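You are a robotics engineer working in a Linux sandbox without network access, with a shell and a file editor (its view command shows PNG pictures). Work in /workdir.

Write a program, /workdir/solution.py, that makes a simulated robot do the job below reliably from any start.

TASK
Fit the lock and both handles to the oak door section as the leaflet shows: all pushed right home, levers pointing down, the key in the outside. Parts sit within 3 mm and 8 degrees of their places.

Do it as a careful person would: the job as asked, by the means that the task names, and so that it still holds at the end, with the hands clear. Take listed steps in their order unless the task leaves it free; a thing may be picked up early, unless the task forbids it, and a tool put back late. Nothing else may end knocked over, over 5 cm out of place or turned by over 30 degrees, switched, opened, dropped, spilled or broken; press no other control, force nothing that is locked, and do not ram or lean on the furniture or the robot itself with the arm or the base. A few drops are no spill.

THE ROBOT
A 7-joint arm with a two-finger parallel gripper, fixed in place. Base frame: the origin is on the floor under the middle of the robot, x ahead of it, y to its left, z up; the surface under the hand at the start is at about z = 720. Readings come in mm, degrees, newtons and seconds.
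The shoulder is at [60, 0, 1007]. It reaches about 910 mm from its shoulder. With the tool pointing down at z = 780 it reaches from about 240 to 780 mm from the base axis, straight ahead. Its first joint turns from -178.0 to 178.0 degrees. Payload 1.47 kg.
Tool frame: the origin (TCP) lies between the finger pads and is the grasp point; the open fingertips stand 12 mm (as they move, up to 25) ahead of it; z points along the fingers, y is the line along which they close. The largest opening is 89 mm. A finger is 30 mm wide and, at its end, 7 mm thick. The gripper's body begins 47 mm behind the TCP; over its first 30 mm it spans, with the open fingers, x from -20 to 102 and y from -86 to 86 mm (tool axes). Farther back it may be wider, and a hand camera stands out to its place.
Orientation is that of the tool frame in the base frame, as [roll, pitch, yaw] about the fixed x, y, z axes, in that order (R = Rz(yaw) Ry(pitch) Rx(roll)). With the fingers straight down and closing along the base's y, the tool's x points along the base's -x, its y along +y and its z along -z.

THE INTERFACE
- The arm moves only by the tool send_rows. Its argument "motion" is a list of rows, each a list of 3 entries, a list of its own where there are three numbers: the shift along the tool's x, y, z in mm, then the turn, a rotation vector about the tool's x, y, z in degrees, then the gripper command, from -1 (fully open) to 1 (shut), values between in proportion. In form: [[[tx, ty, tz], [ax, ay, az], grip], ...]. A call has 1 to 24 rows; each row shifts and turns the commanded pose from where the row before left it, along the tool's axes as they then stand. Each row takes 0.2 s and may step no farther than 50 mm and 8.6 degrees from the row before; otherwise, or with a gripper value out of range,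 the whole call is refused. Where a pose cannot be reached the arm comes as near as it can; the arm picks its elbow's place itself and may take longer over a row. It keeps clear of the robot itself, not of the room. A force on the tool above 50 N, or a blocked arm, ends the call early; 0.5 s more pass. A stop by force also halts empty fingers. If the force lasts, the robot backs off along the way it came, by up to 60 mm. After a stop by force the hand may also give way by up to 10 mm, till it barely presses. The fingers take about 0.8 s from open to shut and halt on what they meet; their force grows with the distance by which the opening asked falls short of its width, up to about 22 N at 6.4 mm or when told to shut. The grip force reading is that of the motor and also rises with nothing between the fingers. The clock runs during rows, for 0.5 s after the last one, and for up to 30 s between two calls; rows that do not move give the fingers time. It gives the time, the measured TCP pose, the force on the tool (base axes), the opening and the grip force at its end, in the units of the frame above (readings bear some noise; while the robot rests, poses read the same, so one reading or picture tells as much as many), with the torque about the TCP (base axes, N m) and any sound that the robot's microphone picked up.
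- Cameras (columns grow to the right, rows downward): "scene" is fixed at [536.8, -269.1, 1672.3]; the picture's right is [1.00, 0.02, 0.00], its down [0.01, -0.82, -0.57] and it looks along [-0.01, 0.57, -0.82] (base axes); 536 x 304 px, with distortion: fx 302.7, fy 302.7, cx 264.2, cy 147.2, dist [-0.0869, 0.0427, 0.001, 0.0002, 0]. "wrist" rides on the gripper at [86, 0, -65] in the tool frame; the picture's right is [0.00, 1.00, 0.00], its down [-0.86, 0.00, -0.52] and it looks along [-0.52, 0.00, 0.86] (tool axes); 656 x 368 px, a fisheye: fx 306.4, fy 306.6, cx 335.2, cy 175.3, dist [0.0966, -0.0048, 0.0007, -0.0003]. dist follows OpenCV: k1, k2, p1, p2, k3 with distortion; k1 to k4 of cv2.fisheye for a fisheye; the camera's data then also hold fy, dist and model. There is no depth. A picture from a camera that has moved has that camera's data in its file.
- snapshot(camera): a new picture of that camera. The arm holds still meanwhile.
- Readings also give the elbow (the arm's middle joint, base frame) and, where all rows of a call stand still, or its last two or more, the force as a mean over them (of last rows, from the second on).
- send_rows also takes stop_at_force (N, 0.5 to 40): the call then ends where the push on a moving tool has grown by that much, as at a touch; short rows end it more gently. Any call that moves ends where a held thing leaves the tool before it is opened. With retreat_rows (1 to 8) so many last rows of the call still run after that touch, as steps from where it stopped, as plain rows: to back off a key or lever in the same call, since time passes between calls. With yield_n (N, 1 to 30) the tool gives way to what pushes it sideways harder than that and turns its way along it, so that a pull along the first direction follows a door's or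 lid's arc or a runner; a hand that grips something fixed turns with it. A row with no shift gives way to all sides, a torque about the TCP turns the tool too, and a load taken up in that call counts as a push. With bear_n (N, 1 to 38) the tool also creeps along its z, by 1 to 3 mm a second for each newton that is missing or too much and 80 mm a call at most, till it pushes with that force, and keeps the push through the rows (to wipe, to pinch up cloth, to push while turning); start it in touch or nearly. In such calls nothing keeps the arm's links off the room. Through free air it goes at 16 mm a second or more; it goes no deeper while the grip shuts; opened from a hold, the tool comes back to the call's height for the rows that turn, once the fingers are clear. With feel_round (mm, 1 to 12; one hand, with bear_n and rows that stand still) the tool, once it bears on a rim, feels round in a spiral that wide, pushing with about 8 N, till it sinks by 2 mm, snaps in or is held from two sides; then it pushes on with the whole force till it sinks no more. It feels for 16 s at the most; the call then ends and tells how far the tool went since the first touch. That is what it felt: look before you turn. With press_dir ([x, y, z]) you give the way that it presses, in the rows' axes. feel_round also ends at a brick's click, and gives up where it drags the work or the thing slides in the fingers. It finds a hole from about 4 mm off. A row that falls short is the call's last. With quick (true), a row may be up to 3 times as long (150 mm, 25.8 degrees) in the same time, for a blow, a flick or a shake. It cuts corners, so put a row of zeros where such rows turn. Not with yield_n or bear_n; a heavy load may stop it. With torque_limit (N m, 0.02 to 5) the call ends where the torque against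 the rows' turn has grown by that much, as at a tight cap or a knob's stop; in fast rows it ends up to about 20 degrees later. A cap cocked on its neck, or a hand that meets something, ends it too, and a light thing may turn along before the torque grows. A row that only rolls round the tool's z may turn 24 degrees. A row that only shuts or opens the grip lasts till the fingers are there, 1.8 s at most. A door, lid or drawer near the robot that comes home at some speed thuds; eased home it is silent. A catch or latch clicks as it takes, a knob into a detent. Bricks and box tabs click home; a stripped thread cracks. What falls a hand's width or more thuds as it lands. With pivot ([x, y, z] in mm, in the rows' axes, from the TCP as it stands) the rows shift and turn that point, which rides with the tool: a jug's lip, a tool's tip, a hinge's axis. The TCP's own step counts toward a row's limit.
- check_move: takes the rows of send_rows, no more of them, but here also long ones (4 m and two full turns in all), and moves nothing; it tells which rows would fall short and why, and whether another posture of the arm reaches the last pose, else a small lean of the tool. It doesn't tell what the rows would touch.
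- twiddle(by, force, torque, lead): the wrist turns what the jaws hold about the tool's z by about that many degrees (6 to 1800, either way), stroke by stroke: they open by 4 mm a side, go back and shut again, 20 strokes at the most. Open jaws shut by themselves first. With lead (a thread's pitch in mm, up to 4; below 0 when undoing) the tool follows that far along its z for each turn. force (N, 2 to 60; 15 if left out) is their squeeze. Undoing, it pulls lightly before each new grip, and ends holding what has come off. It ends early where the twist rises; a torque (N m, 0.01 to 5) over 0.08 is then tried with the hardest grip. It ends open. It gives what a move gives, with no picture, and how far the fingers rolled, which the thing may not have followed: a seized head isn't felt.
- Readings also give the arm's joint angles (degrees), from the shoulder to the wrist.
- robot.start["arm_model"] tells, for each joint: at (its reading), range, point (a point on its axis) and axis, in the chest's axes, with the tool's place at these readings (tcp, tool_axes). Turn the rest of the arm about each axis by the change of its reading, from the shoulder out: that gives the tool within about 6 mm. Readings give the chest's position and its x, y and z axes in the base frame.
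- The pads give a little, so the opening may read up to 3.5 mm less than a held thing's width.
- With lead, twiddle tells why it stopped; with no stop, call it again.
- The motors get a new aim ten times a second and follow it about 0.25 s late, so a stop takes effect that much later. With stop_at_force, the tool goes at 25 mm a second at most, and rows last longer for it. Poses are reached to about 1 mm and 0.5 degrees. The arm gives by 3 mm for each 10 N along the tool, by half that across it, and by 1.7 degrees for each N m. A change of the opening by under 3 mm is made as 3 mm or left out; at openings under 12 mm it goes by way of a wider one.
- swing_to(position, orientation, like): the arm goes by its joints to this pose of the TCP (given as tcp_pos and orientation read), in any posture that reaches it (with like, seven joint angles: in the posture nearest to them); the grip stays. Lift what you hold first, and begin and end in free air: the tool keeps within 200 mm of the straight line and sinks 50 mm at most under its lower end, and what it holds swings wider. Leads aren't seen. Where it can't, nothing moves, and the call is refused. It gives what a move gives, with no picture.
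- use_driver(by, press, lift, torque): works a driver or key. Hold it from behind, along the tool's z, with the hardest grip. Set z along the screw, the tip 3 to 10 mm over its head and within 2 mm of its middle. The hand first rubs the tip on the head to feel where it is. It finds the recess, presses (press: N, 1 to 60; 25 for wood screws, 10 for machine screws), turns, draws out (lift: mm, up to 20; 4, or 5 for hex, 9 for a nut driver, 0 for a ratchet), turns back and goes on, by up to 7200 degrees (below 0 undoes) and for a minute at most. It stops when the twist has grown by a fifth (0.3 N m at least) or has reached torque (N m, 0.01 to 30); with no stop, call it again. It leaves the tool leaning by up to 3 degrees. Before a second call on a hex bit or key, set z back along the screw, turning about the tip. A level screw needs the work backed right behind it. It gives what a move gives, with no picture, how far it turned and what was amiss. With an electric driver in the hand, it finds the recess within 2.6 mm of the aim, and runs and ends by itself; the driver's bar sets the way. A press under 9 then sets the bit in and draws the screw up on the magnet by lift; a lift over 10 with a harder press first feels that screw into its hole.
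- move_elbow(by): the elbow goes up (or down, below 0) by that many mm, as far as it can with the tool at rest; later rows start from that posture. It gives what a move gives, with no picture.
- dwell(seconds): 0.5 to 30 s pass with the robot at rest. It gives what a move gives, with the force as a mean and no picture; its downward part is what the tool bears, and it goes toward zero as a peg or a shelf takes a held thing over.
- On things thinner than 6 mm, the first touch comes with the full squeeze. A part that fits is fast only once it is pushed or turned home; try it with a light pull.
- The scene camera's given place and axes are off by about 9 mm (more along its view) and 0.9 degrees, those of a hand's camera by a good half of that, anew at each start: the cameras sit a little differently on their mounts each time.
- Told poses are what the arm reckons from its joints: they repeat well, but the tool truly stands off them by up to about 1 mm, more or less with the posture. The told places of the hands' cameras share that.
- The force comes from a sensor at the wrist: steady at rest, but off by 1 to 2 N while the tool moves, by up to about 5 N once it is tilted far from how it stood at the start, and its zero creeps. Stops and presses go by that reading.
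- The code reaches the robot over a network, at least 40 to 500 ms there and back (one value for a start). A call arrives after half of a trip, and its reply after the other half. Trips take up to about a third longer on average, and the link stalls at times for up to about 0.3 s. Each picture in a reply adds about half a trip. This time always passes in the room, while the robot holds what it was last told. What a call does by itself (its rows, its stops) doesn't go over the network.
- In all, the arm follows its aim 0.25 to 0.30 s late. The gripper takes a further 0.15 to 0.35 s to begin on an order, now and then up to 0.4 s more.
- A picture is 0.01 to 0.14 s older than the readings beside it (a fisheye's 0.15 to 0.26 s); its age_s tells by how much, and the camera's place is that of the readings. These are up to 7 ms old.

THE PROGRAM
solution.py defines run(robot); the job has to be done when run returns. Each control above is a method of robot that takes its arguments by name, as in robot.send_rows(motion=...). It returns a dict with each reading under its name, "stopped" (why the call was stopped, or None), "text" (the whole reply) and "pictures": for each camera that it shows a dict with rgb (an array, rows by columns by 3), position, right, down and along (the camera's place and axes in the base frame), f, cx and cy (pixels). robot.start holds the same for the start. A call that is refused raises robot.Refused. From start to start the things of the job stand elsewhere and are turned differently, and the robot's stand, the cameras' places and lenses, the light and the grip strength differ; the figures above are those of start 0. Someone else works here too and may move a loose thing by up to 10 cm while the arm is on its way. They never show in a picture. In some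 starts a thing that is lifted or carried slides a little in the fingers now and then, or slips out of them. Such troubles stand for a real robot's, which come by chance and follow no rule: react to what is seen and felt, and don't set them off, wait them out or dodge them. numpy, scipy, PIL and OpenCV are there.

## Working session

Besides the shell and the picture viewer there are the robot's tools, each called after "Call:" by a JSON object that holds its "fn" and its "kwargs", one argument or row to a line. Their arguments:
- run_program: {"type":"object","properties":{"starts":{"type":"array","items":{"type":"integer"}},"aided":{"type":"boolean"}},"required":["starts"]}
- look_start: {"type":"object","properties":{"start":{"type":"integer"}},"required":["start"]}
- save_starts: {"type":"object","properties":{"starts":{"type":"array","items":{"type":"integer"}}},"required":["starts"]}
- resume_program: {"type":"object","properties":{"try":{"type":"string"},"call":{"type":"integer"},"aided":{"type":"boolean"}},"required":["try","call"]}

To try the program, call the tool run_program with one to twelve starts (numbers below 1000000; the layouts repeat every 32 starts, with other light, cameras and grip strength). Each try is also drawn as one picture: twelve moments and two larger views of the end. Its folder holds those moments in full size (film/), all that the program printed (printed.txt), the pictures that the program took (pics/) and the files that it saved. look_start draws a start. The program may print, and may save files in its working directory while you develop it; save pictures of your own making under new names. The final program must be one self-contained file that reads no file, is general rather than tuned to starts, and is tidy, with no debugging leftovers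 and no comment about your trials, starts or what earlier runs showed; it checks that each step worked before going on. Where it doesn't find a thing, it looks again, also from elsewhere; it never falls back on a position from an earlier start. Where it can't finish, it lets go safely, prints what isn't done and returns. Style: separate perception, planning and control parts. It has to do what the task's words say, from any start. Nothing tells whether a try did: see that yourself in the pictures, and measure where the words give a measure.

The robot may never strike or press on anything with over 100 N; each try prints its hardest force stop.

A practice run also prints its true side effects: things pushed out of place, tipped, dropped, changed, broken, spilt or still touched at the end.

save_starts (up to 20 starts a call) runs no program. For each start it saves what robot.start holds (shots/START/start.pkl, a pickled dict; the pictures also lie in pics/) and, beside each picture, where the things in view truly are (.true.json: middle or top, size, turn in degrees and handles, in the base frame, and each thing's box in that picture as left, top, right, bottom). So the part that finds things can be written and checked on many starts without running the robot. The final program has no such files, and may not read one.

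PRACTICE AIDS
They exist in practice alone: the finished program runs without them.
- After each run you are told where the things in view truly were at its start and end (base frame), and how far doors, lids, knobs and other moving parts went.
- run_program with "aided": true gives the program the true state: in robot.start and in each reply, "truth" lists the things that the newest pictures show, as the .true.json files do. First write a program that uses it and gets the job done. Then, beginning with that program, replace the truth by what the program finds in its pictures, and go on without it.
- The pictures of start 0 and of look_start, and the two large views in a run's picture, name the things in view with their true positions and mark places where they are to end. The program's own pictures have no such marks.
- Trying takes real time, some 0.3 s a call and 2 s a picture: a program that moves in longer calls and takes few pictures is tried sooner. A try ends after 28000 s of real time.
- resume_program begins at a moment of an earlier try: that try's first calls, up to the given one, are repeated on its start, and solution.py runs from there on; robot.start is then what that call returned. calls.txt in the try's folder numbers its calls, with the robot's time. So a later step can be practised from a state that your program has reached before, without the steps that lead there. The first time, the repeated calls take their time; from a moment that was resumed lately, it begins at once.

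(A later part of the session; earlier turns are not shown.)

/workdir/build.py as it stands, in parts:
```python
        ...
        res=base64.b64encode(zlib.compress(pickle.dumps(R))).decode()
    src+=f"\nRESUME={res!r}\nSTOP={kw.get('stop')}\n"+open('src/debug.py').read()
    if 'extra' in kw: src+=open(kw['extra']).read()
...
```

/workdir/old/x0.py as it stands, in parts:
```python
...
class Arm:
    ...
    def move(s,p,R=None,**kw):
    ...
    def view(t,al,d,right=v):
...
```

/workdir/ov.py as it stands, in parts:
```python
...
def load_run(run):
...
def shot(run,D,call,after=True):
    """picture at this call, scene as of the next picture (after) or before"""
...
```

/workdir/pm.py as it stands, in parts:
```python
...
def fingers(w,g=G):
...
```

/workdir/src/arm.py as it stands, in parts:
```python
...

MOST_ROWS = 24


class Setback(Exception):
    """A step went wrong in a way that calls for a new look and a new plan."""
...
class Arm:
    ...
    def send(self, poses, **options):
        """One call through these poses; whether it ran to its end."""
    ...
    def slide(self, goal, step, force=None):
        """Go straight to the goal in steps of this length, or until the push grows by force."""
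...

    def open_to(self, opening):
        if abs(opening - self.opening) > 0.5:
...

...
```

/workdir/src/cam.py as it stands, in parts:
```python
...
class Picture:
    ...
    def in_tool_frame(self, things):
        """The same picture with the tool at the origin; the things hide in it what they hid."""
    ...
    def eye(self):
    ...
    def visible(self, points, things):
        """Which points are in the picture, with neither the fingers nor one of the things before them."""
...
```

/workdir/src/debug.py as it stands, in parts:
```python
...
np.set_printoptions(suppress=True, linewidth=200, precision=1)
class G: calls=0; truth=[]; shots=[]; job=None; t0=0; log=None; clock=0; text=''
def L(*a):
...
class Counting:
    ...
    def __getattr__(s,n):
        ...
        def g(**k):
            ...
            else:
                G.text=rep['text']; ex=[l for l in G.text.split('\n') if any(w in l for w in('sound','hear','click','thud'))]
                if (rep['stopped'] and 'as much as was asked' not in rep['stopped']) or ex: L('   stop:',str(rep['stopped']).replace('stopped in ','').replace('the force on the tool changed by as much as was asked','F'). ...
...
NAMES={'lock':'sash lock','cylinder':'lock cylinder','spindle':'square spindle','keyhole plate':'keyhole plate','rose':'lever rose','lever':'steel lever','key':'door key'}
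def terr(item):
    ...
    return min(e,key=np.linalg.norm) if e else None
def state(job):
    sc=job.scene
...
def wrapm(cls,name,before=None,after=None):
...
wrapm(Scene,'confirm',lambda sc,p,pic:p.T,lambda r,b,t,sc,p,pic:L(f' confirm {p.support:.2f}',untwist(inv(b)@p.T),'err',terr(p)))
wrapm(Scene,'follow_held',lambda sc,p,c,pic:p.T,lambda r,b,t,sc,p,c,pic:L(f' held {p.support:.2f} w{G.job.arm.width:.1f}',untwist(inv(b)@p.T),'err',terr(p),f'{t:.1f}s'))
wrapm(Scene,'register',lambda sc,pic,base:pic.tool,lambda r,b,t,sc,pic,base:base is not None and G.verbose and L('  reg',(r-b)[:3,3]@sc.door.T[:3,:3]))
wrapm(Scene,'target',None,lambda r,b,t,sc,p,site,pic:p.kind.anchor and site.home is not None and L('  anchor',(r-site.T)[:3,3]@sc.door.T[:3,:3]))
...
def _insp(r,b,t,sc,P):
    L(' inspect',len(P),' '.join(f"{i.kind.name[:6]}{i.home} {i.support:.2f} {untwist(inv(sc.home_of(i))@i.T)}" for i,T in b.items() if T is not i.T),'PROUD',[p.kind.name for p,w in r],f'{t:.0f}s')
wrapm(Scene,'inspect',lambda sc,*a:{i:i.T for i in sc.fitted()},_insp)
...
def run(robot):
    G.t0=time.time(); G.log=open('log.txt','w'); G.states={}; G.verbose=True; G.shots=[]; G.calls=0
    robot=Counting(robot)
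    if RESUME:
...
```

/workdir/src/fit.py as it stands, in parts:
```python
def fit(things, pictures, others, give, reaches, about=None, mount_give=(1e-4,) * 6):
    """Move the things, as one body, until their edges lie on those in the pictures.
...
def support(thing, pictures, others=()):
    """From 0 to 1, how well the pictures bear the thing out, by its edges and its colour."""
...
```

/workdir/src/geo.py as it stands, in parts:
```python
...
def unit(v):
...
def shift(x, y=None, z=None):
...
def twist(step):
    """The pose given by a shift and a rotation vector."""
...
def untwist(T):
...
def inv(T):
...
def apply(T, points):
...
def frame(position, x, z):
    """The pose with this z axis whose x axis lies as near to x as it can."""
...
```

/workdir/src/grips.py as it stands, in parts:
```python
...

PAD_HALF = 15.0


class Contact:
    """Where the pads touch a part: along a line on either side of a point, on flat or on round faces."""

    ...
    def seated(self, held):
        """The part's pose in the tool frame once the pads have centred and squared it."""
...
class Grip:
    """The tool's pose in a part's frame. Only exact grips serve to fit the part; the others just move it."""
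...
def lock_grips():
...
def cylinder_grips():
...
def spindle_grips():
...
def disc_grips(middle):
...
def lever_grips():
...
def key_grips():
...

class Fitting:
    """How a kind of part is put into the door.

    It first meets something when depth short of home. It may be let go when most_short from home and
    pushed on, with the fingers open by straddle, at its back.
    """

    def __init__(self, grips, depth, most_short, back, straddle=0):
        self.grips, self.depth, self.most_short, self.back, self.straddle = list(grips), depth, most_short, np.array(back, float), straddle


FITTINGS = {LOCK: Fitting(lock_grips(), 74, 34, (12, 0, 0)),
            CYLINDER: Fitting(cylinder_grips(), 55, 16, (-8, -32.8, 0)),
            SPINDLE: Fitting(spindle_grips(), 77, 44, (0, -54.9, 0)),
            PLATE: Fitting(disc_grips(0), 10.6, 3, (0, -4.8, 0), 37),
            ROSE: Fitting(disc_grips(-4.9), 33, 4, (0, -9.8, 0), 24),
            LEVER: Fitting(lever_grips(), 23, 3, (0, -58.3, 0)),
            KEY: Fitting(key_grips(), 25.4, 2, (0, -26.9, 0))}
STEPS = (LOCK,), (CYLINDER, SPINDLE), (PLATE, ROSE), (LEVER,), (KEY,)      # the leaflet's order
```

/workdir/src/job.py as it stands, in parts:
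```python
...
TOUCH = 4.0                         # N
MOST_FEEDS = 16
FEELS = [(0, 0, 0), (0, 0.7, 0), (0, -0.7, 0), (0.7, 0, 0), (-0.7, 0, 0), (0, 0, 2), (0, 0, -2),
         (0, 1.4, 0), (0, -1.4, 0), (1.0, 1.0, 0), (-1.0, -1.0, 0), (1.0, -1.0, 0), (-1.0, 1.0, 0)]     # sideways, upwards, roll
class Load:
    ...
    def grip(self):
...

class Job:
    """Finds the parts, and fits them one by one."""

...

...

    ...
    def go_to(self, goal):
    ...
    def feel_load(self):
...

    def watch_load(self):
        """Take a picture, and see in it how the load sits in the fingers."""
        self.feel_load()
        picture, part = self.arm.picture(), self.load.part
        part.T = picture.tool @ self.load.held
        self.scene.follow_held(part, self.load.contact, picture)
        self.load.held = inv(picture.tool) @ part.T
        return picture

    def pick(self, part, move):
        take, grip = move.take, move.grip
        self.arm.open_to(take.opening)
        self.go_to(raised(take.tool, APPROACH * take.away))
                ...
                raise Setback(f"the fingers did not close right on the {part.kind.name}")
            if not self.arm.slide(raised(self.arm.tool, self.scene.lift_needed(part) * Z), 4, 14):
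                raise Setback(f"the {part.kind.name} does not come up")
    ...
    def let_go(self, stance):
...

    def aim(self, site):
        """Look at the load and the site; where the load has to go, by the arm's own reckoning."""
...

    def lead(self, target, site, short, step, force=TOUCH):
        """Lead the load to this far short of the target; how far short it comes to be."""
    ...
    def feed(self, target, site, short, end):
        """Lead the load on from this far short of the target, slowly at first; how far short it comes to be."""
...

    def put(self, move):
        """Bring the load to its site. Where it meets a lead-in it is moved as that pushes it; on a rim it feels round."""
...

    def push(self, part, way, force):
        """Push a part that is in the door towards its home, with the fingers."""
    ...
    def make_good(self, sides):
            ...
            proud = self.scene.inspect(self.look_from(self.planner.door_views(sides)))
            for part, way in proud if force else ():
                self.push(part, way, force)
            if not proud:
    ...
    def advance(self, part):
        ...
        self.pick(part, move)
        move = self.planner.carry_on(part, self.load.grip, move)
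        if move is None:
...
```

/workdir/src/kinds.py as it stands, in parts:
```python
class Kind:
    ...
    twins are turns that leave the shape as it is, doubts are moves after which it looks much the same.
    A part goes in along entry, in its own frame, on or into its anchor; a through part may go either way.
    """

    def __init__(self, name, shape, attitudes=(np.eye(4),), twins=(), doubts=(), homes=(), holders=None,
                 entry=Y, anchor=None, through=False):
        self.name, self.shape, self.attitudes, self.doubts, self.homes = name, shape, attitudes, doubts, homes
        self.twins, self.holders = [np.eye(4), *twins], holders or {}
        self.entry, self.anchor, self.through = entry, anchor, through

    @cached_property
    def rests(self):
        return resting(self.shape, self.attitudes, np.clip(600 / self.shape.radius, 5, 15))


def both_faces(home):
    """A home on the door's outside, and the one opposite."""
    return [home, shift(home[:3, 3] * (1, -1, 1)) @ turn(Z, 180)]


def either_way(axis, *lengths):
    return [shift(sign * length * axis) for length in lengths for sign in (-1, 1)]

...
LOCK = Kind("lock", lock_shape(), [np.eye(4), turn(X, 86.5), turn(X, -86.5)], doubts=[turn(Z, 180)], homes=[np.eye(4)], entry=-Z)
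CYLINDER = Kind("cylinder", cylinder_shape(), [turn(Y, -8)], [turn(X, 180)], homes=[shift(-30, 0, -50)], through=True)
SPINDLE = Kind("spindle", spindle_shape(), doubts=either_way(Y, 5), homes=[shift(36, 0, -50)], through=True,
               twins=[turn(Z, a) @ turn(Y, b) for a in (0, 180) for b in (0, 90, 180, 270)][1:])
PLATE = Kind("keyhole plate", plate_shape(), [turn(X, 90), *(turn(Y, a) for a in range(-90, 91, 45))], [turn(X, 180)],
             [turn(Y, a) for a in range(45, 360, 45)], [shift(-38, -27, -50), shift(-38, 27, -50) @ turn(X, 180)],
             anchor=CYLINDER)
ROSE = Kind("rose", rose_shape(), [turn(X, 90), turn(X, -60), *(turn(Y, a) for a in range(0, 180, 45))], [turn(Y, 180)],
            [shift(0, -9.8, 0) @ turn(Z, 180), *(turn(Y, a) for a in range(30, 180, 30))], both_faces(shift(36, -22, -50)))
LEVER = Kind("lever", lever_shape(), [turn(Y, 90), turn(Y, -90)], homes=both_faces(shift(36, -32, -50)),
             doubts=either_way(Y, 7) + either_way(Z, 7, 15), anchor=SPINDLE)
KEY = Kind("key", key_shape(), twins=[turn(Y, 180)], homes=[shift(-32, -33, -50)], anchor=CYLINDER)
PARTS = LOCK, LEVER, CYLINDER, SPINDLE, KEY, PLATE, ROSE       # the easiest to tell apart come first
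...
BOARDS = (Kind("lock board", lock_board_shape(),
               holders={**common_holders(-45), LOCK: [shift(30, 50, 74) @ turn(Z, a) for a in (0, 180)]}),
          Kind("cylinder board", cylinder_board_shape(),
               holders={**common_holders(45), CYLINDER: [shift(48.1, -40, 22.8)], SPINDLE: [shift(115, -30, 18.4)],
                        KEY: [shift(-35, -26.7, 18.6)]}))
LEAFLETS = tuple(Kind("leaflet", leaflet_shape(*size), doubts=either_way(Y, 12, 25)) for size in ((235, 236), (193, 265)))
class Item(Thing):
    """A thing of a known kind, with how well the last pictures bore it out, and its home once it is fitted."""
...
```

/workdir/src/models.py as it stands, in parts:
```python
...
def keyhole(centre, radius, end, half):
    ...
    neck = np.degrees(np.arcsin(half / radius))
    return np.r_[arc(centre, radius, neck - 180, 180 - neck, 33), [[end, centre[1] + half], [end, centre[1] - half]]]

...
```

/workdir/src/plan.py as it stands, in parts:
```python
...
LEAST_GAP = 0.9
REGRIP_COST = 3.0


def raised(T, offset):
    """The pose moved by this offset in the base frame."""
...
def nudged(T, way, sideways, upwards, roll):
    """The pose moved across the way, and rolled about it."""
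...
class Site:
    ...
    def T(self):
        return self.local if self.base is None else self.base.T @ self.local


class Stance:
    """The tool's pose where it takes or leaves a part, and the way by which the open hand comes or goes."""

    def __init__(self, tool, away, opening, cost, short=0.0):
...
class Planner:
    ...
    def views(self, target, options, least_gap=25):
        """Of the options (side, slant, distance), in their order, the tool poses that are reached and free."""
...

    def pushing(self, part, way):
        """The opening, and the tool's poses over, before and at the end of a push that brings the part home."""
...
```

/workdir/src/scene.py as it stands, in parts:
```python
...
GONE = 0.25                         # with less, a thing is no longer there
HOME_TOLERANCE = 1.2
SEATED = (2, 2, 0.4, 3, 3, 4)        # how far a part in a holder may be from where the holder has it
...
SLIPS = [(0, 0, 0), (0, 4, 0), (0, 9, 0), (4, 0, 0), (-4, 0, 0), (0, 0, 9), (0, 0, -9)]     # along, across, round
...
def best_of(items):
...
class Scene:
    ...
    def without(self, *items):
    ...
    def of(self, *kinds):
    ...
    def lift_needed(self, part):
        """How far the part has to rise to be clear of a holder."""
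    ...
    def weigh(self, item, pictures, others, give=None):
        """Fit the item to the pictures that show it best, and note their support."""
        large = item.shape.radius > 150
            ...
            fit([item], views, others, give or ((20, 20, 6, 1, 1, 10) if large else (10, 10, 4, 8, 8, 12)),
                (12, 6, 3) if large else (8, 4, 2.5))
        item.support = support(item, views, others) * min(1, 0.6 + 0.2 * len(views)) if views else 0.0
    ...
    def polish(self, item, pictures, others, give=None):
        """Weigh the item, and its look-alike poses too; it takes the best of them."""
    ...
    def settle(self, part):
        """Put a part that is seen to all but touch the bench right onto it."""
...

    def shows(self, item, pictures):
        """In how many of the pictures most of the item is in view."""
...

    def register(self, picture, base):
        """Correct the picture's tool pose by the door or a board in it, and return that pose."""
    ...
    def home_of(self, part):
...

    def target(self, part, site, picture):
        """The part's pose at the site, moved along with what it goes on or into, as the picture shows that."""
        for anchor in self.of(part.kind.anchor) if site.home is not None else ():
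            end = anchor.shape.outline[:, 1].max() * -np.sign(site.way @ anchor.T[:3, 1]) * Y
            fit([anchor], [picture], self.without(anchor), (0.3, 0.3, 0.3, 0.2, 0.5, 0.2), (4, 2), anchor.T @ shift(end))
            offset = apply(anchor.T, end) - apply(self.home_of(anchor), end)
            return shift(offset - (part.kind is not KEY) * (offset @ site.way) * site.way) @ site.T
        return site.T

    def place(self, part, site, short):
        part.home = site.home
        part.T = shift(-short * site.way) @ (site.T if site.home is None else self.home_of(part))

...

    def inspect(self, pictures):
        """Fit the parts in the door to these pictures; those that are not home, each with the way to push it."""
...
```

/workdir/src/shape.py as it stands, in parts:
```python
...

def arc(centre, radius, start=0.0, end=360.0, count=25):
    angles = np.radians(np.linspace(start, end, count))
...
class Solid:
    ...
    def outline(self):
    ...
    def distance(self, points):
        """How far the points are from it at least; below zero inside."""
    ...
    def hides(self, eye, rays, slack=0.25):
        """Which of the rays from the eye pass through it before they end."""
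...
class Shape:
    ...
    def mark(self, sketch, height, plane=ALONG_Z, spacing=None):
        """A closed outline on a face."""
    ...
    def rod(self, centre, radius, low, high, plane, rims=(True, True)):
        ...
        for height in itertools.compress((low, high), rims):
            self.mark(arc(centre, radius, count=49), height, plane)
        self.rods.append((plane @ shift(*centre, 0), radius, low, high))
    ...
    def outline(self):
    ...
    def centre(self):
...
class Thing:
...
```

View /workdir/ov.png

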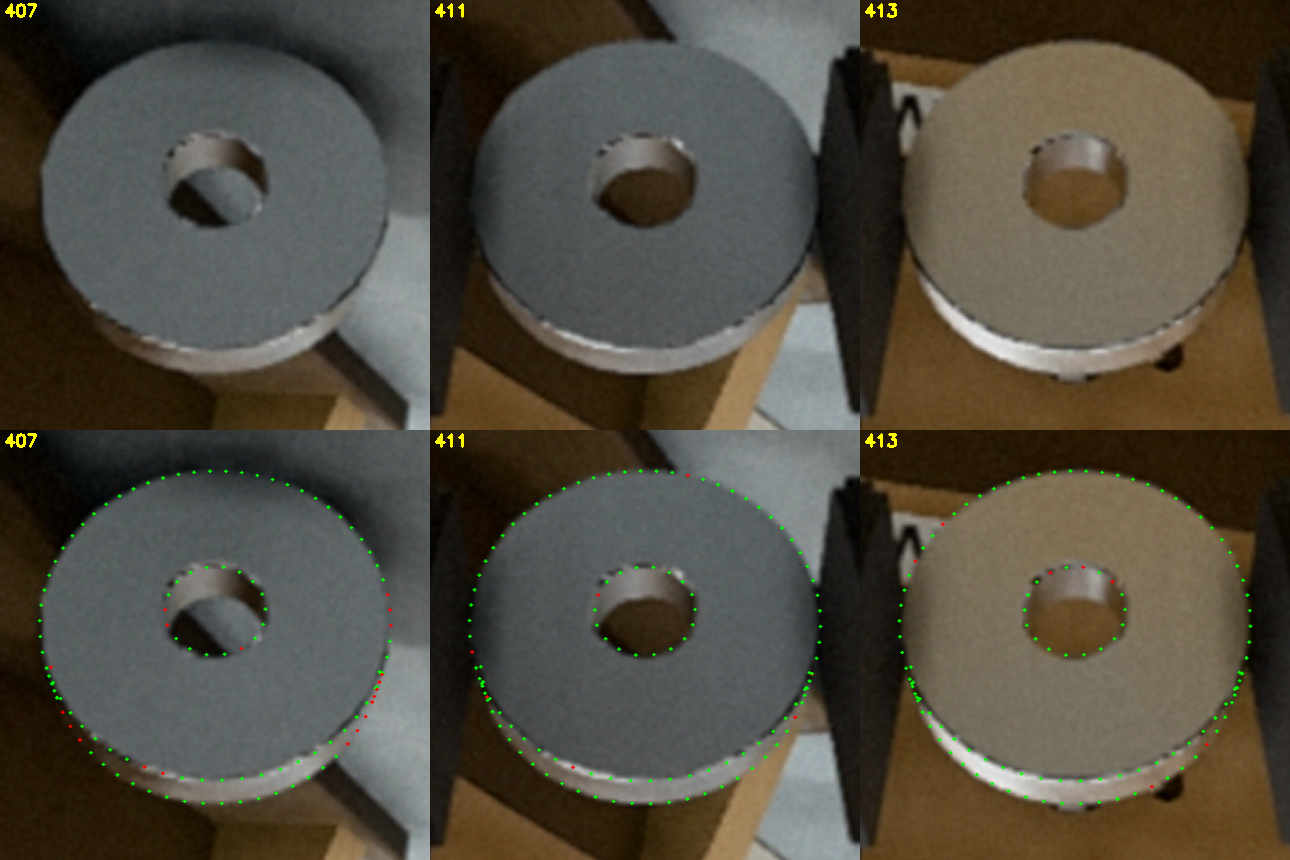

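```bash
cd /workdir && cat > ed.py <<'E'
def sub(f,a,b,n=1):
    s=open(f'src/{f}.py').read(); assert s.count(a)>=1,(f,a); open(f'src/{f}.py','w').write(s.replace(a,b) if n==0 else s.replace(a,b,n))
def between(f,a,b,new):
    """replace from the start of a up to (not including) b"""
    s=open(f'src/{f}.py').read(); i=s.index(a); j=s.index(b,i) if b else len(s); open(f'src/{f}.py','w').write(s[:i]+new+s[j:])
E
python3 - <<'E'
from ed import *
sub('shape','end=360.0, count=25)','end=360.0, count=241)')
sub('shape','self.mark(arc(centre, radius, count=49), height, plane)','self.mark(arc(centre, radius), height, plane)')
sub('models','180 - neck, 33)','180 - neck)')
E
export OMP_NUM_THREADS=1; python3 t40.py; python3 oz.py 023_start0 SPINDLE 147 150 153 159 163 167 171 176 size=330 cols=4 R=62
```

```text
keyhole plate
1 [ 0.    0.22 -0.2  -0.07 -0.28 -0.23] 0.57
1 [-0.07 -0.23  0.1  -0.43 -3.51  0.05] 0.56
1 [-0.09  0.74 -0.26 -1.63  0.28 -0.52] 0.55
3 [-0.04  0.01 -0.   -0.25 -1.28 -0.16] 0.61
keyhole plate
1 [-0.   -0.17 -0.14  0.02 -0.64  0.61] 0.62
1 [0.02 0.44 0.23 0.49 0.85 0.43] 0.60
1 [0.05 0.32 0.22 0.24 0.22 0.28] 0.54
3 [ 0.02  0.2   0.12  0.14 -0.1   0.46] 0.64
rose
1 [ 0.06  0.31 -0.17 -0.1   0.49 -0.39] 0.61
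1 [ 0.12 -0.   -0.12 -0.02 -0.11  0.19] 0.59
1 [0.11 0.03 0.   0.56 0.   0.05] 0.61
3 [ 0.1   0.3  -0.19 -0.02  0.51 -0.44] 0.66
cylinder
1 [ 0.01  0.3  -0.24  0.14 -0.11 -0.01] 0.64
1 [-0.    0.36 -0.23  0.24 -0.75  0.07] 0.64
1 [-0.16  0.18 -0.01  0.41  0.3   0.44] 0.59
3 [ 0.01  0.35 -0.23  0.25 -0.37  0.03] 0.66
spindle
1 [ 0.02 -0.33  0.36  0.43 -0.03 -0.03] 0.38
1 [-0.9  -0.42  0.55  0.39  0.17  1.2 ] 0.38
1 [ 0.   -0.41  0.65  0.55 -0.01  0.1 ] 0.31
1 [-0.12 -0.59  0.33 -0.35  0.02  0.16] 0.26
1 [-0.1  -0.53  0.25 -0.36  0.02  0.11] 0.24
5 [-0.03 -0.87  1.36 -0.06 -0.03  0.09] 0.33
lock
1 [-0.07  0.02 -0.06  1.25 -0.01  0.1 ] 0.59
1 [ 0.15 -0.05  0.38  1.6  -0.16  0.3 ] 0.62
1 [ 0.1  -0.11  0.3   0.79 -0.15  0.21] 0.60
3 [ 0.09 -0.06  0.3   1.43 -0.16  0.25] 0.64
```

View /workdir/ov.png

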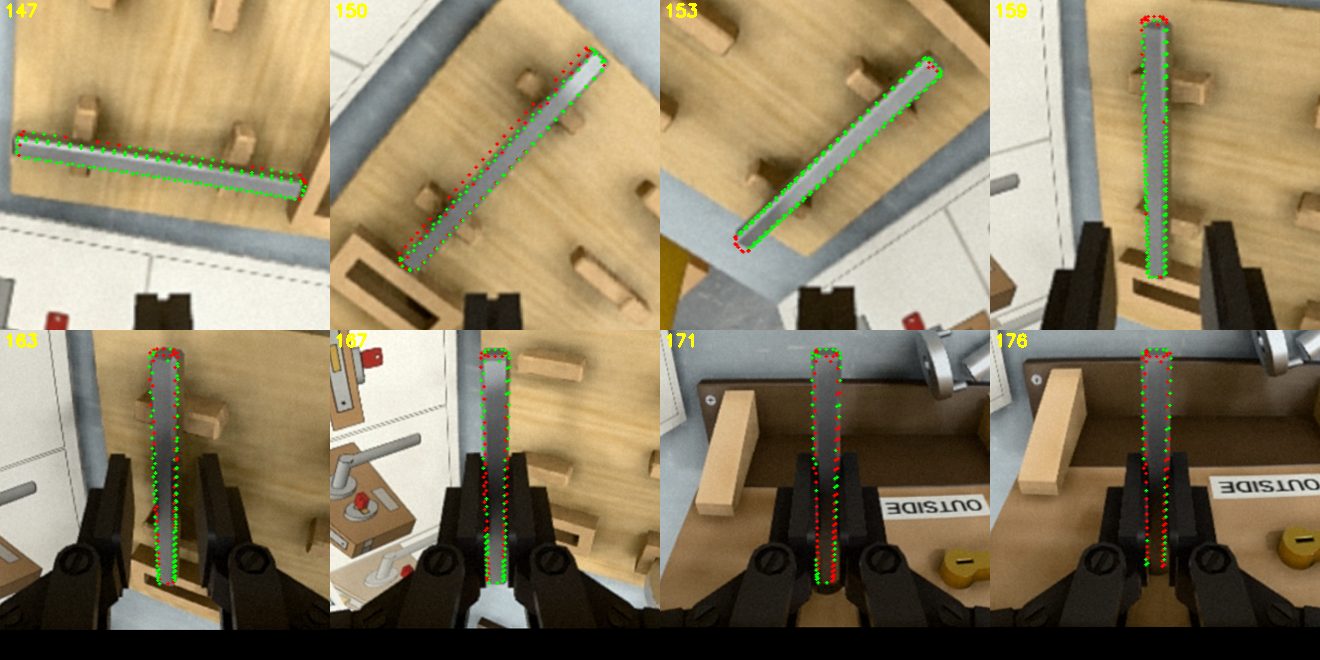

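```bash
cd /workdir && python3 - <<'E'
from ed import *
# ---- kinds
sub('kinds','''                 entry=Y, anchor=None, through=False):''','''                 entry=Y, anchor=None, through=False, wheel=False):''')
sub('kinds','''        self.entry, self.anchor, self.through = entry, anchor, through
''','''        self.entry, self.anchor, self.through, self.wheel = entry, anchor, through, wheel
''')
sub('kinds','''a through part may go either way.
''','''a through part may go either way.
    A wheel can stand anywhere on its rim.
''')
sub('kinds','''np.clip(600 / self.shape.radius, 5, 15))
''','''np.clip(600 / self.shape.radius, 5, 15))

    def levelled(self, T):
        """The poses near T in which the thing rests as it does on a level top or in a holder."""
        ups = np.array([twin[:3, :3] @ attitude[2, :3] for attitude in (*self.attitudes, np.eye(4)) for twin in self.twins])
        if self.wheel:
            ups = np.r_[ups[np.abs(ups[:, 1]) > 0.1], [unit(T[2, :3] * (1, 0, 1))]]
        swings = np.cross(np.unique(ups[ups @ T[2, :3] > 0.96].round(4), axis=0), T[2, :3])
        return [T @ shift(self.shape.centre) @ twist([0, 0, 0, *np.degrees(swing)]) @ shift(-self.shape.centre) for swing in swings]
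''')
sub('kinds','''             anchor=CYLINDER)
ROSE''','''             anchor=CYLINDER, wheel=True)
ROSE''')
sub('kinds','''range(30, 180, 30))], both_faces(shift(36, -22, -50)))''','''range(30, 180, 30))], both_faces(shift(36, -22, -50)),
            wheel=True)''')
# ---- scene
sub('scene','''                (12, 6, 3) if large else (8, 4, 2.5))''','''                (12, 6, 3) if large else (8, 4, 2.5), frame(item.centre, item.T[:3, 1] + 1e-6 * X, Z))''')
sub('scene','''        """Fit the item to the pictures that show it best, and note their support."""''','''        """Fit the item to the pictures that show it best, and note their support; give starts with the item's y, levelled."""''')
between('scene','    def shows(self','    def register(','''    def shows(self, item, pictures, share):
        """In how many of the pictures this share of the item is in view."""
        points, count = apply(item.T, item.shape.points), 0
        for picture in pictures:
            front = points[~item.hides(picture.eye, points)]
            near = np.linalg.norm(item.centre - picture.eye) < 550
            count += near and picture.visible(front, self.without(item)).mean() > share
        return count

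    def refit(self, item, pictures):
        """Fit a loose thing anew; a part is taken to rest level unless the pictures clearly say otherwise."""
        kind, others = item.kind, self.without(item)
        if kind not in PARTS:
            return self.polish(item, pictures, others, (4, 4, 1.5, 0.3, 0.3, 2))
        free = self.polish(Item(kind, item.T), pictures, others, (4, 4, 3, 6, 6, 6))
        flat = best_of(self.polish(Item(kind, T), pictures, others, (4, 4, 1, 6 if kind.wheel and abs(T[2, 1]) < 0.1 else 0.1, 0.1, 6))
                       for T in kind.levelled(item.T) + kind.levelled(free.T))
        best = flat if flat is not None and flat.support > free.support - 0.05 else free
        item.T, item.support = best.T, best.support
        self.settle(item)
        return item

    def review(self, pictures, centre, radius):
        """Fit the loose things near the centre to new pictures; forget those that are gone, and return them."""
        gone = []
        for item in self.of(*BOARDS, *LEAFLETS) + self.of(*PARTS):
            near = item.home is None and item.distance(centre[None], radius) < radius
            if near and self.shows(item, pictures, 0.6 if item.kind in PARTS else 0.4) >= 2 and self.refit(item, pictures).support < GONE:
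                gone.append(item)
                self.items.remove(item)
        return gone

    def confirm(self, part, picture):
        """Fit a part that is about to be taken to a close picture; whether it is still there."""
        seen = Item(part.kind, part.T)
        fit([seen], [picture], self.without(part), (0.7, 0.7, 0.3, 0.2, 0.2, 0.4), (8, 4, 2.5))
        part.support = support(seen, [picture], self.without(part))
        if part.support > GONE:
            part.T = seen.T
        return part.support > GONE

''')
between('scene','    def target(self','    def place(','''    def target(self, part, site, picture):
        """The part's pose at the site, moved sideways along with what it goes on or into, as the picture shows that."""
        for anchor in self.of(part.kind.anchor) if site.home is not None else ():
            end = anchor.shape.outline[:, 1].max() * -np.sign(site.way @ anchor.T[:3, 1]) * Y
            seen, sideways = Thing(anchor.shape, anchor.T), self.door.T[:3, 0]
            give = (0.2, 0.5, 0.1, 1.0, 0.1, 1.0) if anchor.kind is SPINDLE else (0.3, 0.5, 0.1, 0.1, 0.1, 0.1)
            fit([seen], [picture], self.without(anchor), give, (4, 2), anchor.T)
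            offset = apply(seen.T, end) - apply(self.home_of(anchor), end)
            return shift((offset @ sideways) * sideways + (part.kind is KEY) * (offset @ site.way) * site.way) @ site.T
        return site.T

''')
between('scene','    def inspect(self',None,'''    def shortfall(self, part):
        """The way from a part in the door to its home."""
        home = self.home_of(part)
        axis = home[:3, :3] @ part.kind.entry
        return ((home - part.T)[:3, 3] @ axis) * axis

    def gauge(self, part, pictures):
        """See how far a part in the door stands from its home."""
        home, others, entry = self.home_of(part), self.without(part), part.kind.entry
        rivals = [Item(part.kind, part.T)] + [Item(part.kind, home @ shift(length * entry)) for length in GAUGE_LENGTHS]
        for rival in rivals:
            fit([rival], pictures, others, np.r_[0.3 + 2.5 * np.abs(entry), 0.3, 0.3, 0.3], (6, 3, 2), rival.T)
            rival.support = support(rival, pictures, others) + 0.02 * (rival is rivals[0])
        best = best_of(rivals)
        part.T, part.support = home @ shift((apply(inv(home), best.T[:3, 3]) @ entry) * entry), best.support

    def inspect(self, pictures):
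        """Gauge the parts in the door that the pictures show, and forget those that have come off; those that aren't home."""
        for picture in pictures:
            self.register(picture, self.door)
        proud = []
        for part in self.fitted():
            if self.shows(part, pictures, 0.04 if part.kind.through else 0.15):
                self.gauge(part, pictures)
                short = self.shortfall(part) @ self.home_of(part)[:3, :3] @ part.kind.entry
                if part.support < GONE and part.kind not in (LOCK, CYLINDER, SPINDLE) and self.shows(part, pictures, 0.6):
                    self.items.remove(part)
                elif (abs(short) if part.kind.through else short) > HOME_TOLERANCE:
                    proud.append(part)
        return proud


class Load:
    """A part between the pads. Its pose in the tool frame follows from where it lay and from the pictures since."""

    def __init__(self, part, grip, tool):
        self.part, self.contact, self.exact = part, grip.contact, grip.exact
        self.held = self.guess = grip.contact.seated(inv(tool) @ part.T)
        self.views, self.touch = [], None       # touch is the tool's pose when the part touched the door's top

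    def fitted(self, T, slip, views, give, reaches):
        line = T[:3, :3] @ self.contact.line
        about = frame(apply(T, self.contact.point), line, np.cross(line, Y))
        item = Item(self.part.kind, about @ twist((slip[0], 0, slip[1], 0, slip[2], 0)) @ inv(about) @ T)
        fit([item], views, [], give, reaches, about)
        item.support = support(item, views[-1:])
        return item

    def see(self, view):
        """Take in a new picture, given in the tool frame; whether the part has slid."""
        earlier, roll = self.views[-3:], 0.1 if self.contact.flat or self.part.kind is ROSE else 1.0
        steady = self.fitted(self.guess, SLIPS[0], [*earlier, view], (0.5, 0.2, 0.3, roll, 0.3, 0.2), (5, 3, 2))
        self.held, self.views, self.part.support = steady.T, [*earlier, view], steady.support
        if not earlier:
            return False
        slid = best_of(self.fitted(steady.T, slip, [view], (3, 0.2, 3, 4 * roll, 6, 0.2), (12, 6, 3, 2)) for slip in SLIPS)
        gain, loss = slid.support - steady.support, support(steady, earlier) - support(slid, earlier)
        if gain < 0.04 or gain + loss < 0.16:
            return False
        self.held = self.guess = slid.T
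        self.views, self.touch, self.part.support = [view], None, slid.support
        return True
''')
sub('scene','HOME_TOLERANCE = 1.2','HOME_TOLERANCE = 1.5\nGAUGE_LENGTHS = 0, -3, 3, -7, 7, -12, 12, -20, 20')
# ---- grips
between('grips','class Fitting:',None,'''class Fitting:
    """How a kind of part is put into the door.

    It first meets something when depth short of home. It may be let go when most_short from home and
    pushed on, with the fingers open by straddle, at its back. Its leading end lies front ahead of its
    origin and reaches down by sole. Where it doesn't go in, it is tried as the feels tell.
    """

    def __init__(self, grips, depth, most_short, back, front=0.0, sole=0.0, straddle=0, feels=FEELS):
        self.grips, self.depth, self.most_short, self.back = list(grips), depth, most_short, np.array(back, float)
        self.front, self.sole, self.straddle, self.feels = front, sole, straddle, feels


FITTINGS = {LOCK: Fitting(lock_grips(), 74, 34, (12, 0, 0)),
            CYLINDER: Fitting(cylinder_grips(), 55, 16, (-8, -33, 0), 33, 8.5),
            SPINDLE: Fitting(spindle_grips(), 77, 44, (0, -55, 0), 55, 4),
            PLATE: Fitting(disc_grips(0), 11, 3, (0, -5, 0), 5, 25, 41),
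            ROSE: Fitting(disc_grips(-4.9), 33, 4, (0, -10, 0), 0, 25, 24, ROLLS),
            LEVER: Fitting(lever_grips(), 23, 3, (0, -58.3, 0), 0, 9.5),
            KEY: Fitting(key_grips(), 25.4, 2, (0, -26.9, 0), 25.4, 1)}
STEPS = (LOCK,), (CYLINDER, SPINDLE), (PLATE, ROSE), (LEVER,), (KEY,)      # the leaflet's order
''')
sub('grips','PAD_HALF = 15.0\n','''PAD_HALF = 15.0
FEELS = [(0, 0, 0), (0.7, 0, 0), (-0.7, 0, 0), (0, 0.7, 0), (0, -0.7, 0), (0, 0, 2), (0, 0, -2),
         (1.4, 0, 0), (-1.4, 0, 0), (1.0, 1.0, 0), (-1.0, -1.0, 0), (1.0, -1.0, 0), (-1.0, 1.0, 0)]     # sideways, upwards, roll
ROLLS = [(0, 0, sign * roll) for roll in (0, 2, 4, 6, 8.5, 11) for sign in (-1, 1)][1:] + FEELS[1:5]
''')
# ---- plan
sub('plan','''    def pushing(self, part, way):''','''    def sounding(self, kind, site):
        """The part's pose with its leading end on the door's top, right over its site, and the point that touches."""
        fitting, door = FITTINGS[kind], self.scene.door.T
        point = site.T[:3, 3] + (fitting.front - OVERHANG / 2) * site.way - fitting.sole * door[:3, 2]
        offset = door[:3, 3] - (22 - OVERHANG / 2) * site.way - point
        return raised(site.T, offset - (offset @ door[:3, 0]) * door[:3, 0]), apply(inv(site.T), point)

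    def pushing(self, part, way):''')
sub('plan','REGRIP_COST = 3.0','REGRIP_COST = 3.0\nOVERHANG = 8.0                      # of a part\'s leading end, when it is to touch the door\'s top')
sub('plan','''        return self.local if self.base is None else self.base.T @ self.local
''','''        return self.local if self.base is None else self.base.T @ self.local

    @property
    def sideways(self):
        return abs(self.way[2]) < 0.7
''')
# ---- arm
sub('arm','MOST_ROWS = 24','MOST_ROWS = 24\nSTIFFNESS = 3.0                     # N/mm, of the arm against a push from below')
sub('arm','''    def open_to(self''','''    def touch_down(self, reach, force):
        """Sink by small steps until the tool is pushed up with this force; its pose at the first touch, or None."""
        start, unloaded = self.tool, self.force[2]
        for depth in np.arange(0.3, reach, 0.3):
            self.send([raised(start, -depth * Z)])
            if self.force[2] - unloaded > force:
                return raised(self.tool, (self.force[2] - unloaded) / STIFFNESS * Z)
        return None

    def open_to(self''')
# ---- job
between('job','FEELS = [','class Job:','\n\n')
between('job','    def watch_load(self','    def pick(','''    def watch_load(self):
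        """Take a picture, and see in it how the load sits in the fingers."""
        self.feel_load()
        picture, part = self.arm.picture(), self.load.part
        self.load.see(picture.in_tool_frame(self.scene.without(part)))
        part.T = picture.tool @ self.load.held
        return picture

    def held_grip(self):
        return Grip(self.load.contact, inv(self.load.held), 0.0, self.load.exact)

''')
sub('job','''            if not self.arm.slide(raised(self.arm.tool, self.scene.lift_needed(part) * Z), 4, 14):''','''            load.see(self.arm.picture().in_tool_frame(self.scene.without(part)))
            if not self.arm.slide(raised(self.arm.tool, self.scene.lift_needed(part) * Z), 4, 14):''')
sub('job','self.load.grip','self.held_grip()')
between('job','    def aim(self','    def lead(','''    def sound(self, site):
        """Touch the door's top with the load's leading end, which tells its height better than a picture."""
        resting = self.planner.sounding(self.load.part.kind, site)[0]
        self.go_to(raised(resting, 16 * Z) @ inv(self.load.held))
        self.watch_load()
        self.arm.slide(raised(resting, 3 * Z) @ inv(self.load.held), 2, TOUCH)
        self.load.touch = self.arm.touch_down(7, 0.6)
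        self.arm.slide(raised(self.arm.tool, 16 * Z), 4)

    def aim(self, site):
        """Look at the load and the site; where the load has to go, by the arm's own reckoning."""
        picture, load = self.watch_load(), self.load
        told = picture.tool
        target = told @ inv(self.scene.register(picture, site.base)) @ self.scene.target(load.part, site, picture)
        if load.touch is not None and site.sideways:
            resting, point = self.planner.sounding(load.part.kind, site)
            felt, seen = apply(load.touch @ load.held, point) - apply(resting, point), apply(target, point) - apply(site.T, point)
            target = raised(target, (felt - seen)[2] * Z)
        return target

    def approach(self, site):
        """Bring the load right before its site; where it has to go."""
        for _ in range(4):
            if site.sideways:
                self.sound(site)
            self.go_to(raised(site.T, -(site.depth + 24) * site.way) @ inv(self.load.held))
            self.lead(self.aim(site), site, site.depth + 5, 4)
            target = self.aim(site)
            if self.load.touch is not None or not site.sideways:
                return target
            self.lead(target, site, site.depth + 24, 4, None)
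        raise Setback(f"the {self.load.part.kind.name} doesn't stay put in the fingers")

''')
between('job','    def put(self','    def push(','''    def work_in(self, site, end, enough):
        """Lead the load in. Where it meets a lead-in it is moved as that pushes it; on a rim it feels round."""
        aim, short, unloaded = self.approach(site), site.depth + 5, self.arm.force
        offset, feels = np.zeros(3), itertools.cycle(FITTINGS[self.load.part.kind].feels)
        feel = next(feels)
        for _ in range(MOST_FEEDS if site.depth else 1):
            target = nudged(raised(aim, offset), site.way, *feel)
            self.lead(target, site, short, 1.0, None)
            short = self.feed(target, site, short, end)
            if short < enough:
                return short
            push = self.arm.force - unloaded
            sideways = push - (push @ site.way) * site.way
            if np.linalg.norm(sideways) > 0.6 and np.linalg.norm(offset) < 4:
                offset = offset + 0.6 * unit(sideways)
            else:
                feel = next(feels)
            short = self.lead(target, site, short + 2.5, 1.5, None)
            self.watch_load()
        return None

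    def put(self, move):
        """Bring the load to its site, and let it go once it is borne there."""
        site, part = move.site, self.load.part
        end, enough = (-1.5, 3) if site.home is None else (move.leave.short, max(FITTINGS[part.kind].most_short, move.leave.short + 1.5))
        short = self.work_in(site, end, enough)
        if short is None or (site.sideways and self.arm.touch_down(6, 1.5) is None):
            left = (site.T - self.arm.tool @ self.load.held)[:3, 3] @ site.way
            self.arm.slide(raised(self.arm.tool, (left - site.depth - 24) * site.way), 3)
            raise Setback(f"the {part.kind.name} does not go in")
        self.feel_load()
        self.scene.place(part, site, max(short, 0))
        self.let_go(move.leave)

''')
sub('job','''            for part, way in proud if force else ():
                self.push(part, way, force)''','''            for part in proud if force else ():
                self.push(part, unit(self.scene.shortfall(part)), force)''')
# ---- debug
s=open('src/debug.py').read()
a=s.index("wrapm(Scene,'follow_held'"); b=s.index("wrapm(Scene,'register'")
s=s[:a]+'''def _see(r,b,t,ld,v):
    it=Item(ld.part.kind,G.job.arm.tool@ld.held); e=terr(it)
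    L(f' held {ld.part.support:.2f} w{G.job.arm.width:.1f}',untwist(inv(b)@ld.held),'err',None if e is None else e@G.job.scene.door.T[:3,:3],'SLID' if r else '')
wrapm(Load,'see',lambda ld,v:ld.held,_see)
def _td(r,b,t,arm,reach,force):
    L(f'  touch {force}',None if r is None else f'{b[2,3]-r[2,3]:.2f}',' '.join(G.trace) if G.verbose>1 else ''); G.trace=None
def _td0(arm,*a): G.trace=[]; return arm.tool
wrapm(Arm,'touch_down',_td0,_td)
wrapm(Job,'aim',None,lambda r,b,t,job,site:L('  aim',(r-site.T)[:3,3]@job.scene.door.T[:3,:3]))
'''+s[b:]
s=s.replace("G.text=rep['text'];","G.text=rep['text']; G.trace is not None and G.trace.append(f\"{rep['tcp_pos'][2]%10:.1f}/{rep['wrist_force'][2]:.1f}\");")
s=s.replace("class G: calls=0;","class G: trace=None; calls=0;").replace("G.verbose=True","G.verbose=2")
s=s.replace("[p.kind.name for p,w in r]","[p.kind.name for p in r],'LOST',[i.kind.name for i in b if i not in sc.items]")
s=s.replace("{untwist(inv(sc.home_of(i))@i.T)}","{untwist(inv(sc.home_of(i))@i.T)[:3]@i.kind.entry:.1f}({tdepth(i)})")
s=s.replace("def state(job):","def tdepth(i):\n    e=terr(Item(i.kind,G.job.scene.home_of(i))); return '' if e is None else f'{-e@G.job.scene.home_of(i)[:3,:3]@i.kind.entry:.1f}'\ndef state(job):")
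open('src/debug.py','w').write(s)
E
cat > t41.py <<'E'
from oz import *
run='023_start0'; D=load_run(run)
for kind,calls in ((SPINDLE,(147,150,153)),(CYLINDER,(101,104,107)),(KEY,(101,104,107)),(PLATE,(240,242,245)),(ROSE,(394,397,399)),(LOCK,(37,39,43))):
    p,sc,part,s=shot(run,D,calls[0],False); P=[shot(run,D,c,False)[0] for c in calls]
    it=min(sc.of(kind),key=lambda i:np.linalg.norm(i.centre-P[0].eye)+np.linalg.norm(i.centre-P[2].eye)); T=it.T; t=time.time()
    sc.refit(it,P); tr=min([x for x in s['truth']+D['shots'][0]['truth'] if x['name']==NAMES[kind.name]],key=lambda x:np.linalg.norm(it.centre-x['centre']))
    print(kind.name,f'{it.support:.2f}',it.centre-tr['centre'],'up',it.T[2,:3],untwist(inv(T)@it.T),f'{time.time()-t:.1f}')
for kind,calls in ((SPINDLE,(235,237)),(CYLINDER,(143,145)),(PLATE,(280,282)),(PLATE,(354,356)),(ROSE,(432,434)),(LOCK,(96,98))):
    p,sc,part,s=shot(run,D,calls[0],False); P=[shot(run,D,c,False)[0] for c in calls]; F=sc.fitted(); t=time.time()
    pr=sc.inspect(P); print(calls,[(i.kind.name,round(i.support,2),round(apply(inv(sc.home_of(i)),i.T[:3,3])@i.kind.entry,1).item()) for i in F],[i.kind.name for i in pr],[i.kind.name for i in F if i not in sc.items],f'{time.time()-t:.1f}')
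E
export OMP_NUM_THREADS=1; python3 t41.py
```

```text
spindle 0.53 [ 0.41 -0.33  0.49] up [ 0. -0.  1.] [-0.54 -1.58  0.92  0.65 12.88  0.19] 0.2
cylinder 0.63 [-0.33 -0.54  0.76] up [-0. -0.  1.] [-0.07  0.2   0.46  0.77 -0.28  0.41] 0.2
key 0.71 [-0.42  0.45  0.44] up [0. 0. 1.] [ 0.95  0.66  1.25  0.5  -2.16 -0.38] 0.1
keyhole plate 0.55 [-0.1   0.32 -1.07] up [ 0.01 -0.    1.  ] [-0.38  0.11 -0.76  0.2   0.55 -0.51] 0.5
rose 0.52 [-0.26 -0.12  0.11] up [0. 0. 1.] [-0.54 -1.18 -3.14 -2.03  2.92 -1.  ] 0.6
lock 0.57 [ 0.64 -0.6   0.38] up [0. 0. 1.] [-0.9   1.03  0.8  -1.14 -0.37 -0.23] 0.2
(235, 237) [('lock', np.float64(0.59), 0.1), ('cylinder', np.float64(0.58), 1.4), ('spindle', np.float64(0.51), 3.6)] ['spindle'] [] 0.6
(143, 145) [('lock', np.float64(0.59), -0.1), ('cylinder', np.float64(0.57), 1.4)] [] [] 0.4
(280, 282) [('keyhole plate', np.float64(0.14), -11.9), ('lock', np.float64(0.6), -0.0), ('cylinder', np.float64(0.57), 7.7), ('spindle', np.float64(0.52), 3.8)] ['cylinder', 'spindle'] ['keyhole plate'] 0.7
(354, 356) [('keyhole plate', np.float64(0.17), -18.7), ('lock', np.float64(0.64), 0.0), ('keyhole plate', np.float64(0.44), -0.3), ('cylinder', np.float64(0.56), 2.4), ('spindle', np.float64(0.49), 3.9)] ['cylinder', 'spindle'] [] 0.8
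(432, 434) [('keyhole plate', np.float64(0.17), -18.7), ('lock', np.float64(0.63), 0.1), ('keyhole plate', np.float64(0.46), -1.2), ('cylinder', np.float64(0.53), 2.4), ('spindle', np.float64(0.5), 3.9), ('rose', np.float64(0.61), 0.1)] ['cylinder', 'spindle'] [] 0.9
(96, 98) [('lock', np.float64(0.6), -0.1)] [] [] 0.2
```

```bash
cd /workdir && python3 build.py dev run=023_start0 call=145 && python3 -c "import solution"
```

```text
(no output)
```

Call:
{"fn": "resume_program", "kwargs": {
  "try": "runs/023_start0",
  "call": 145,
  "aided": true
}}

```text
start 0: the program ran to its end; ended at 2835 s after 1160 calls; force stops 0; side effects: none; picture: runs/024_start0/film.png
truly, at the start (base frame, mm): sash lock middle [322.0, 627.0, 772.0], turned -58.0 degrees; square spindle middle [792.0, 146.0, 747.0], turned -42.0 degrees; lock cylinder middle [750.0, 84.0, 751.0], turned -42.0 degrees; lever rose middle [389.0, 368.0, 745.0], turned -162.0 degrees; keyhole plate middle [364.0, 541.0, 754.0], turned -58.0 degrees; steel lever middle [226.0, 367.0, 730.0], turned 128.0 degrees; lever rose middle [510.0, 235.0, 745.0], turned 64.0 degrees; keyhole plate middle [673.0, 125.0, 754.0], turned -42.0 degrees; steel lever middle [459.0, 165.0, 729.0], turned -4.0 degrees; door key middle [691.0, 36.0, 747.0], turned -42.0 degrees; lock board middle [323.0, 568.0, 752.0], turned -58.0 degrees
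truly, at the end (base frame, mm): sash lock middle [477.0, 329.0, 879.0], turned -45.0 degrees; square spindle middle [503.0, 354.0, 860.0], turned -46.0 degrees; lock cylinder middle [451.0, 302.0, 860.0], turned -45.0 degrees; steel lever middle [555.0, 190.0, 729.0], turned -1.0 degrees; lever rose middle [517.0, 340.0, 860.0], turned -45.0 degrees; keyhole plate middle [470.0, 283.0, 859.0], turned -45.0 degrees; steel lever middle [446.0, 114.0, 730.0], turned 75.0 degrees; door key middle [690.0, 36.0, 747.0], turned -42.0 degrees; cylinder board middle [693.0, 80.0, 752.0], turned -42.0 degrees; leaflet middle [823.0, 335.0, 853.0], turned -45.0 degrees
truly, parts that move: brown sample box lid flap turns from 90 (shut) to 0 (open) degrees: 0 at the start, 0 to 0 on the way, 0 at the end
Trying again: something is not where it was.
Trying again: the rose does not go in.
Trying again: the rose does not go in.
Trying again: the rose does not go in.
Trying again: something is not where it was.
Trying again: there is no free way.
Trying again: there is no free way.
Trying again: there is no free way.
Trying again: something is not where it was.
Trying again: something is not where it was.
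Trying again: there is no free way.
Trying again: something is not where it was.
Trying again: there is no way to take the lever.
Trying again: there is no way to take the lever.
Trying again: there is no way to take the lever.
Trying again: there is no way to take the lever.
Trying again: there is no way to take the lever.
```

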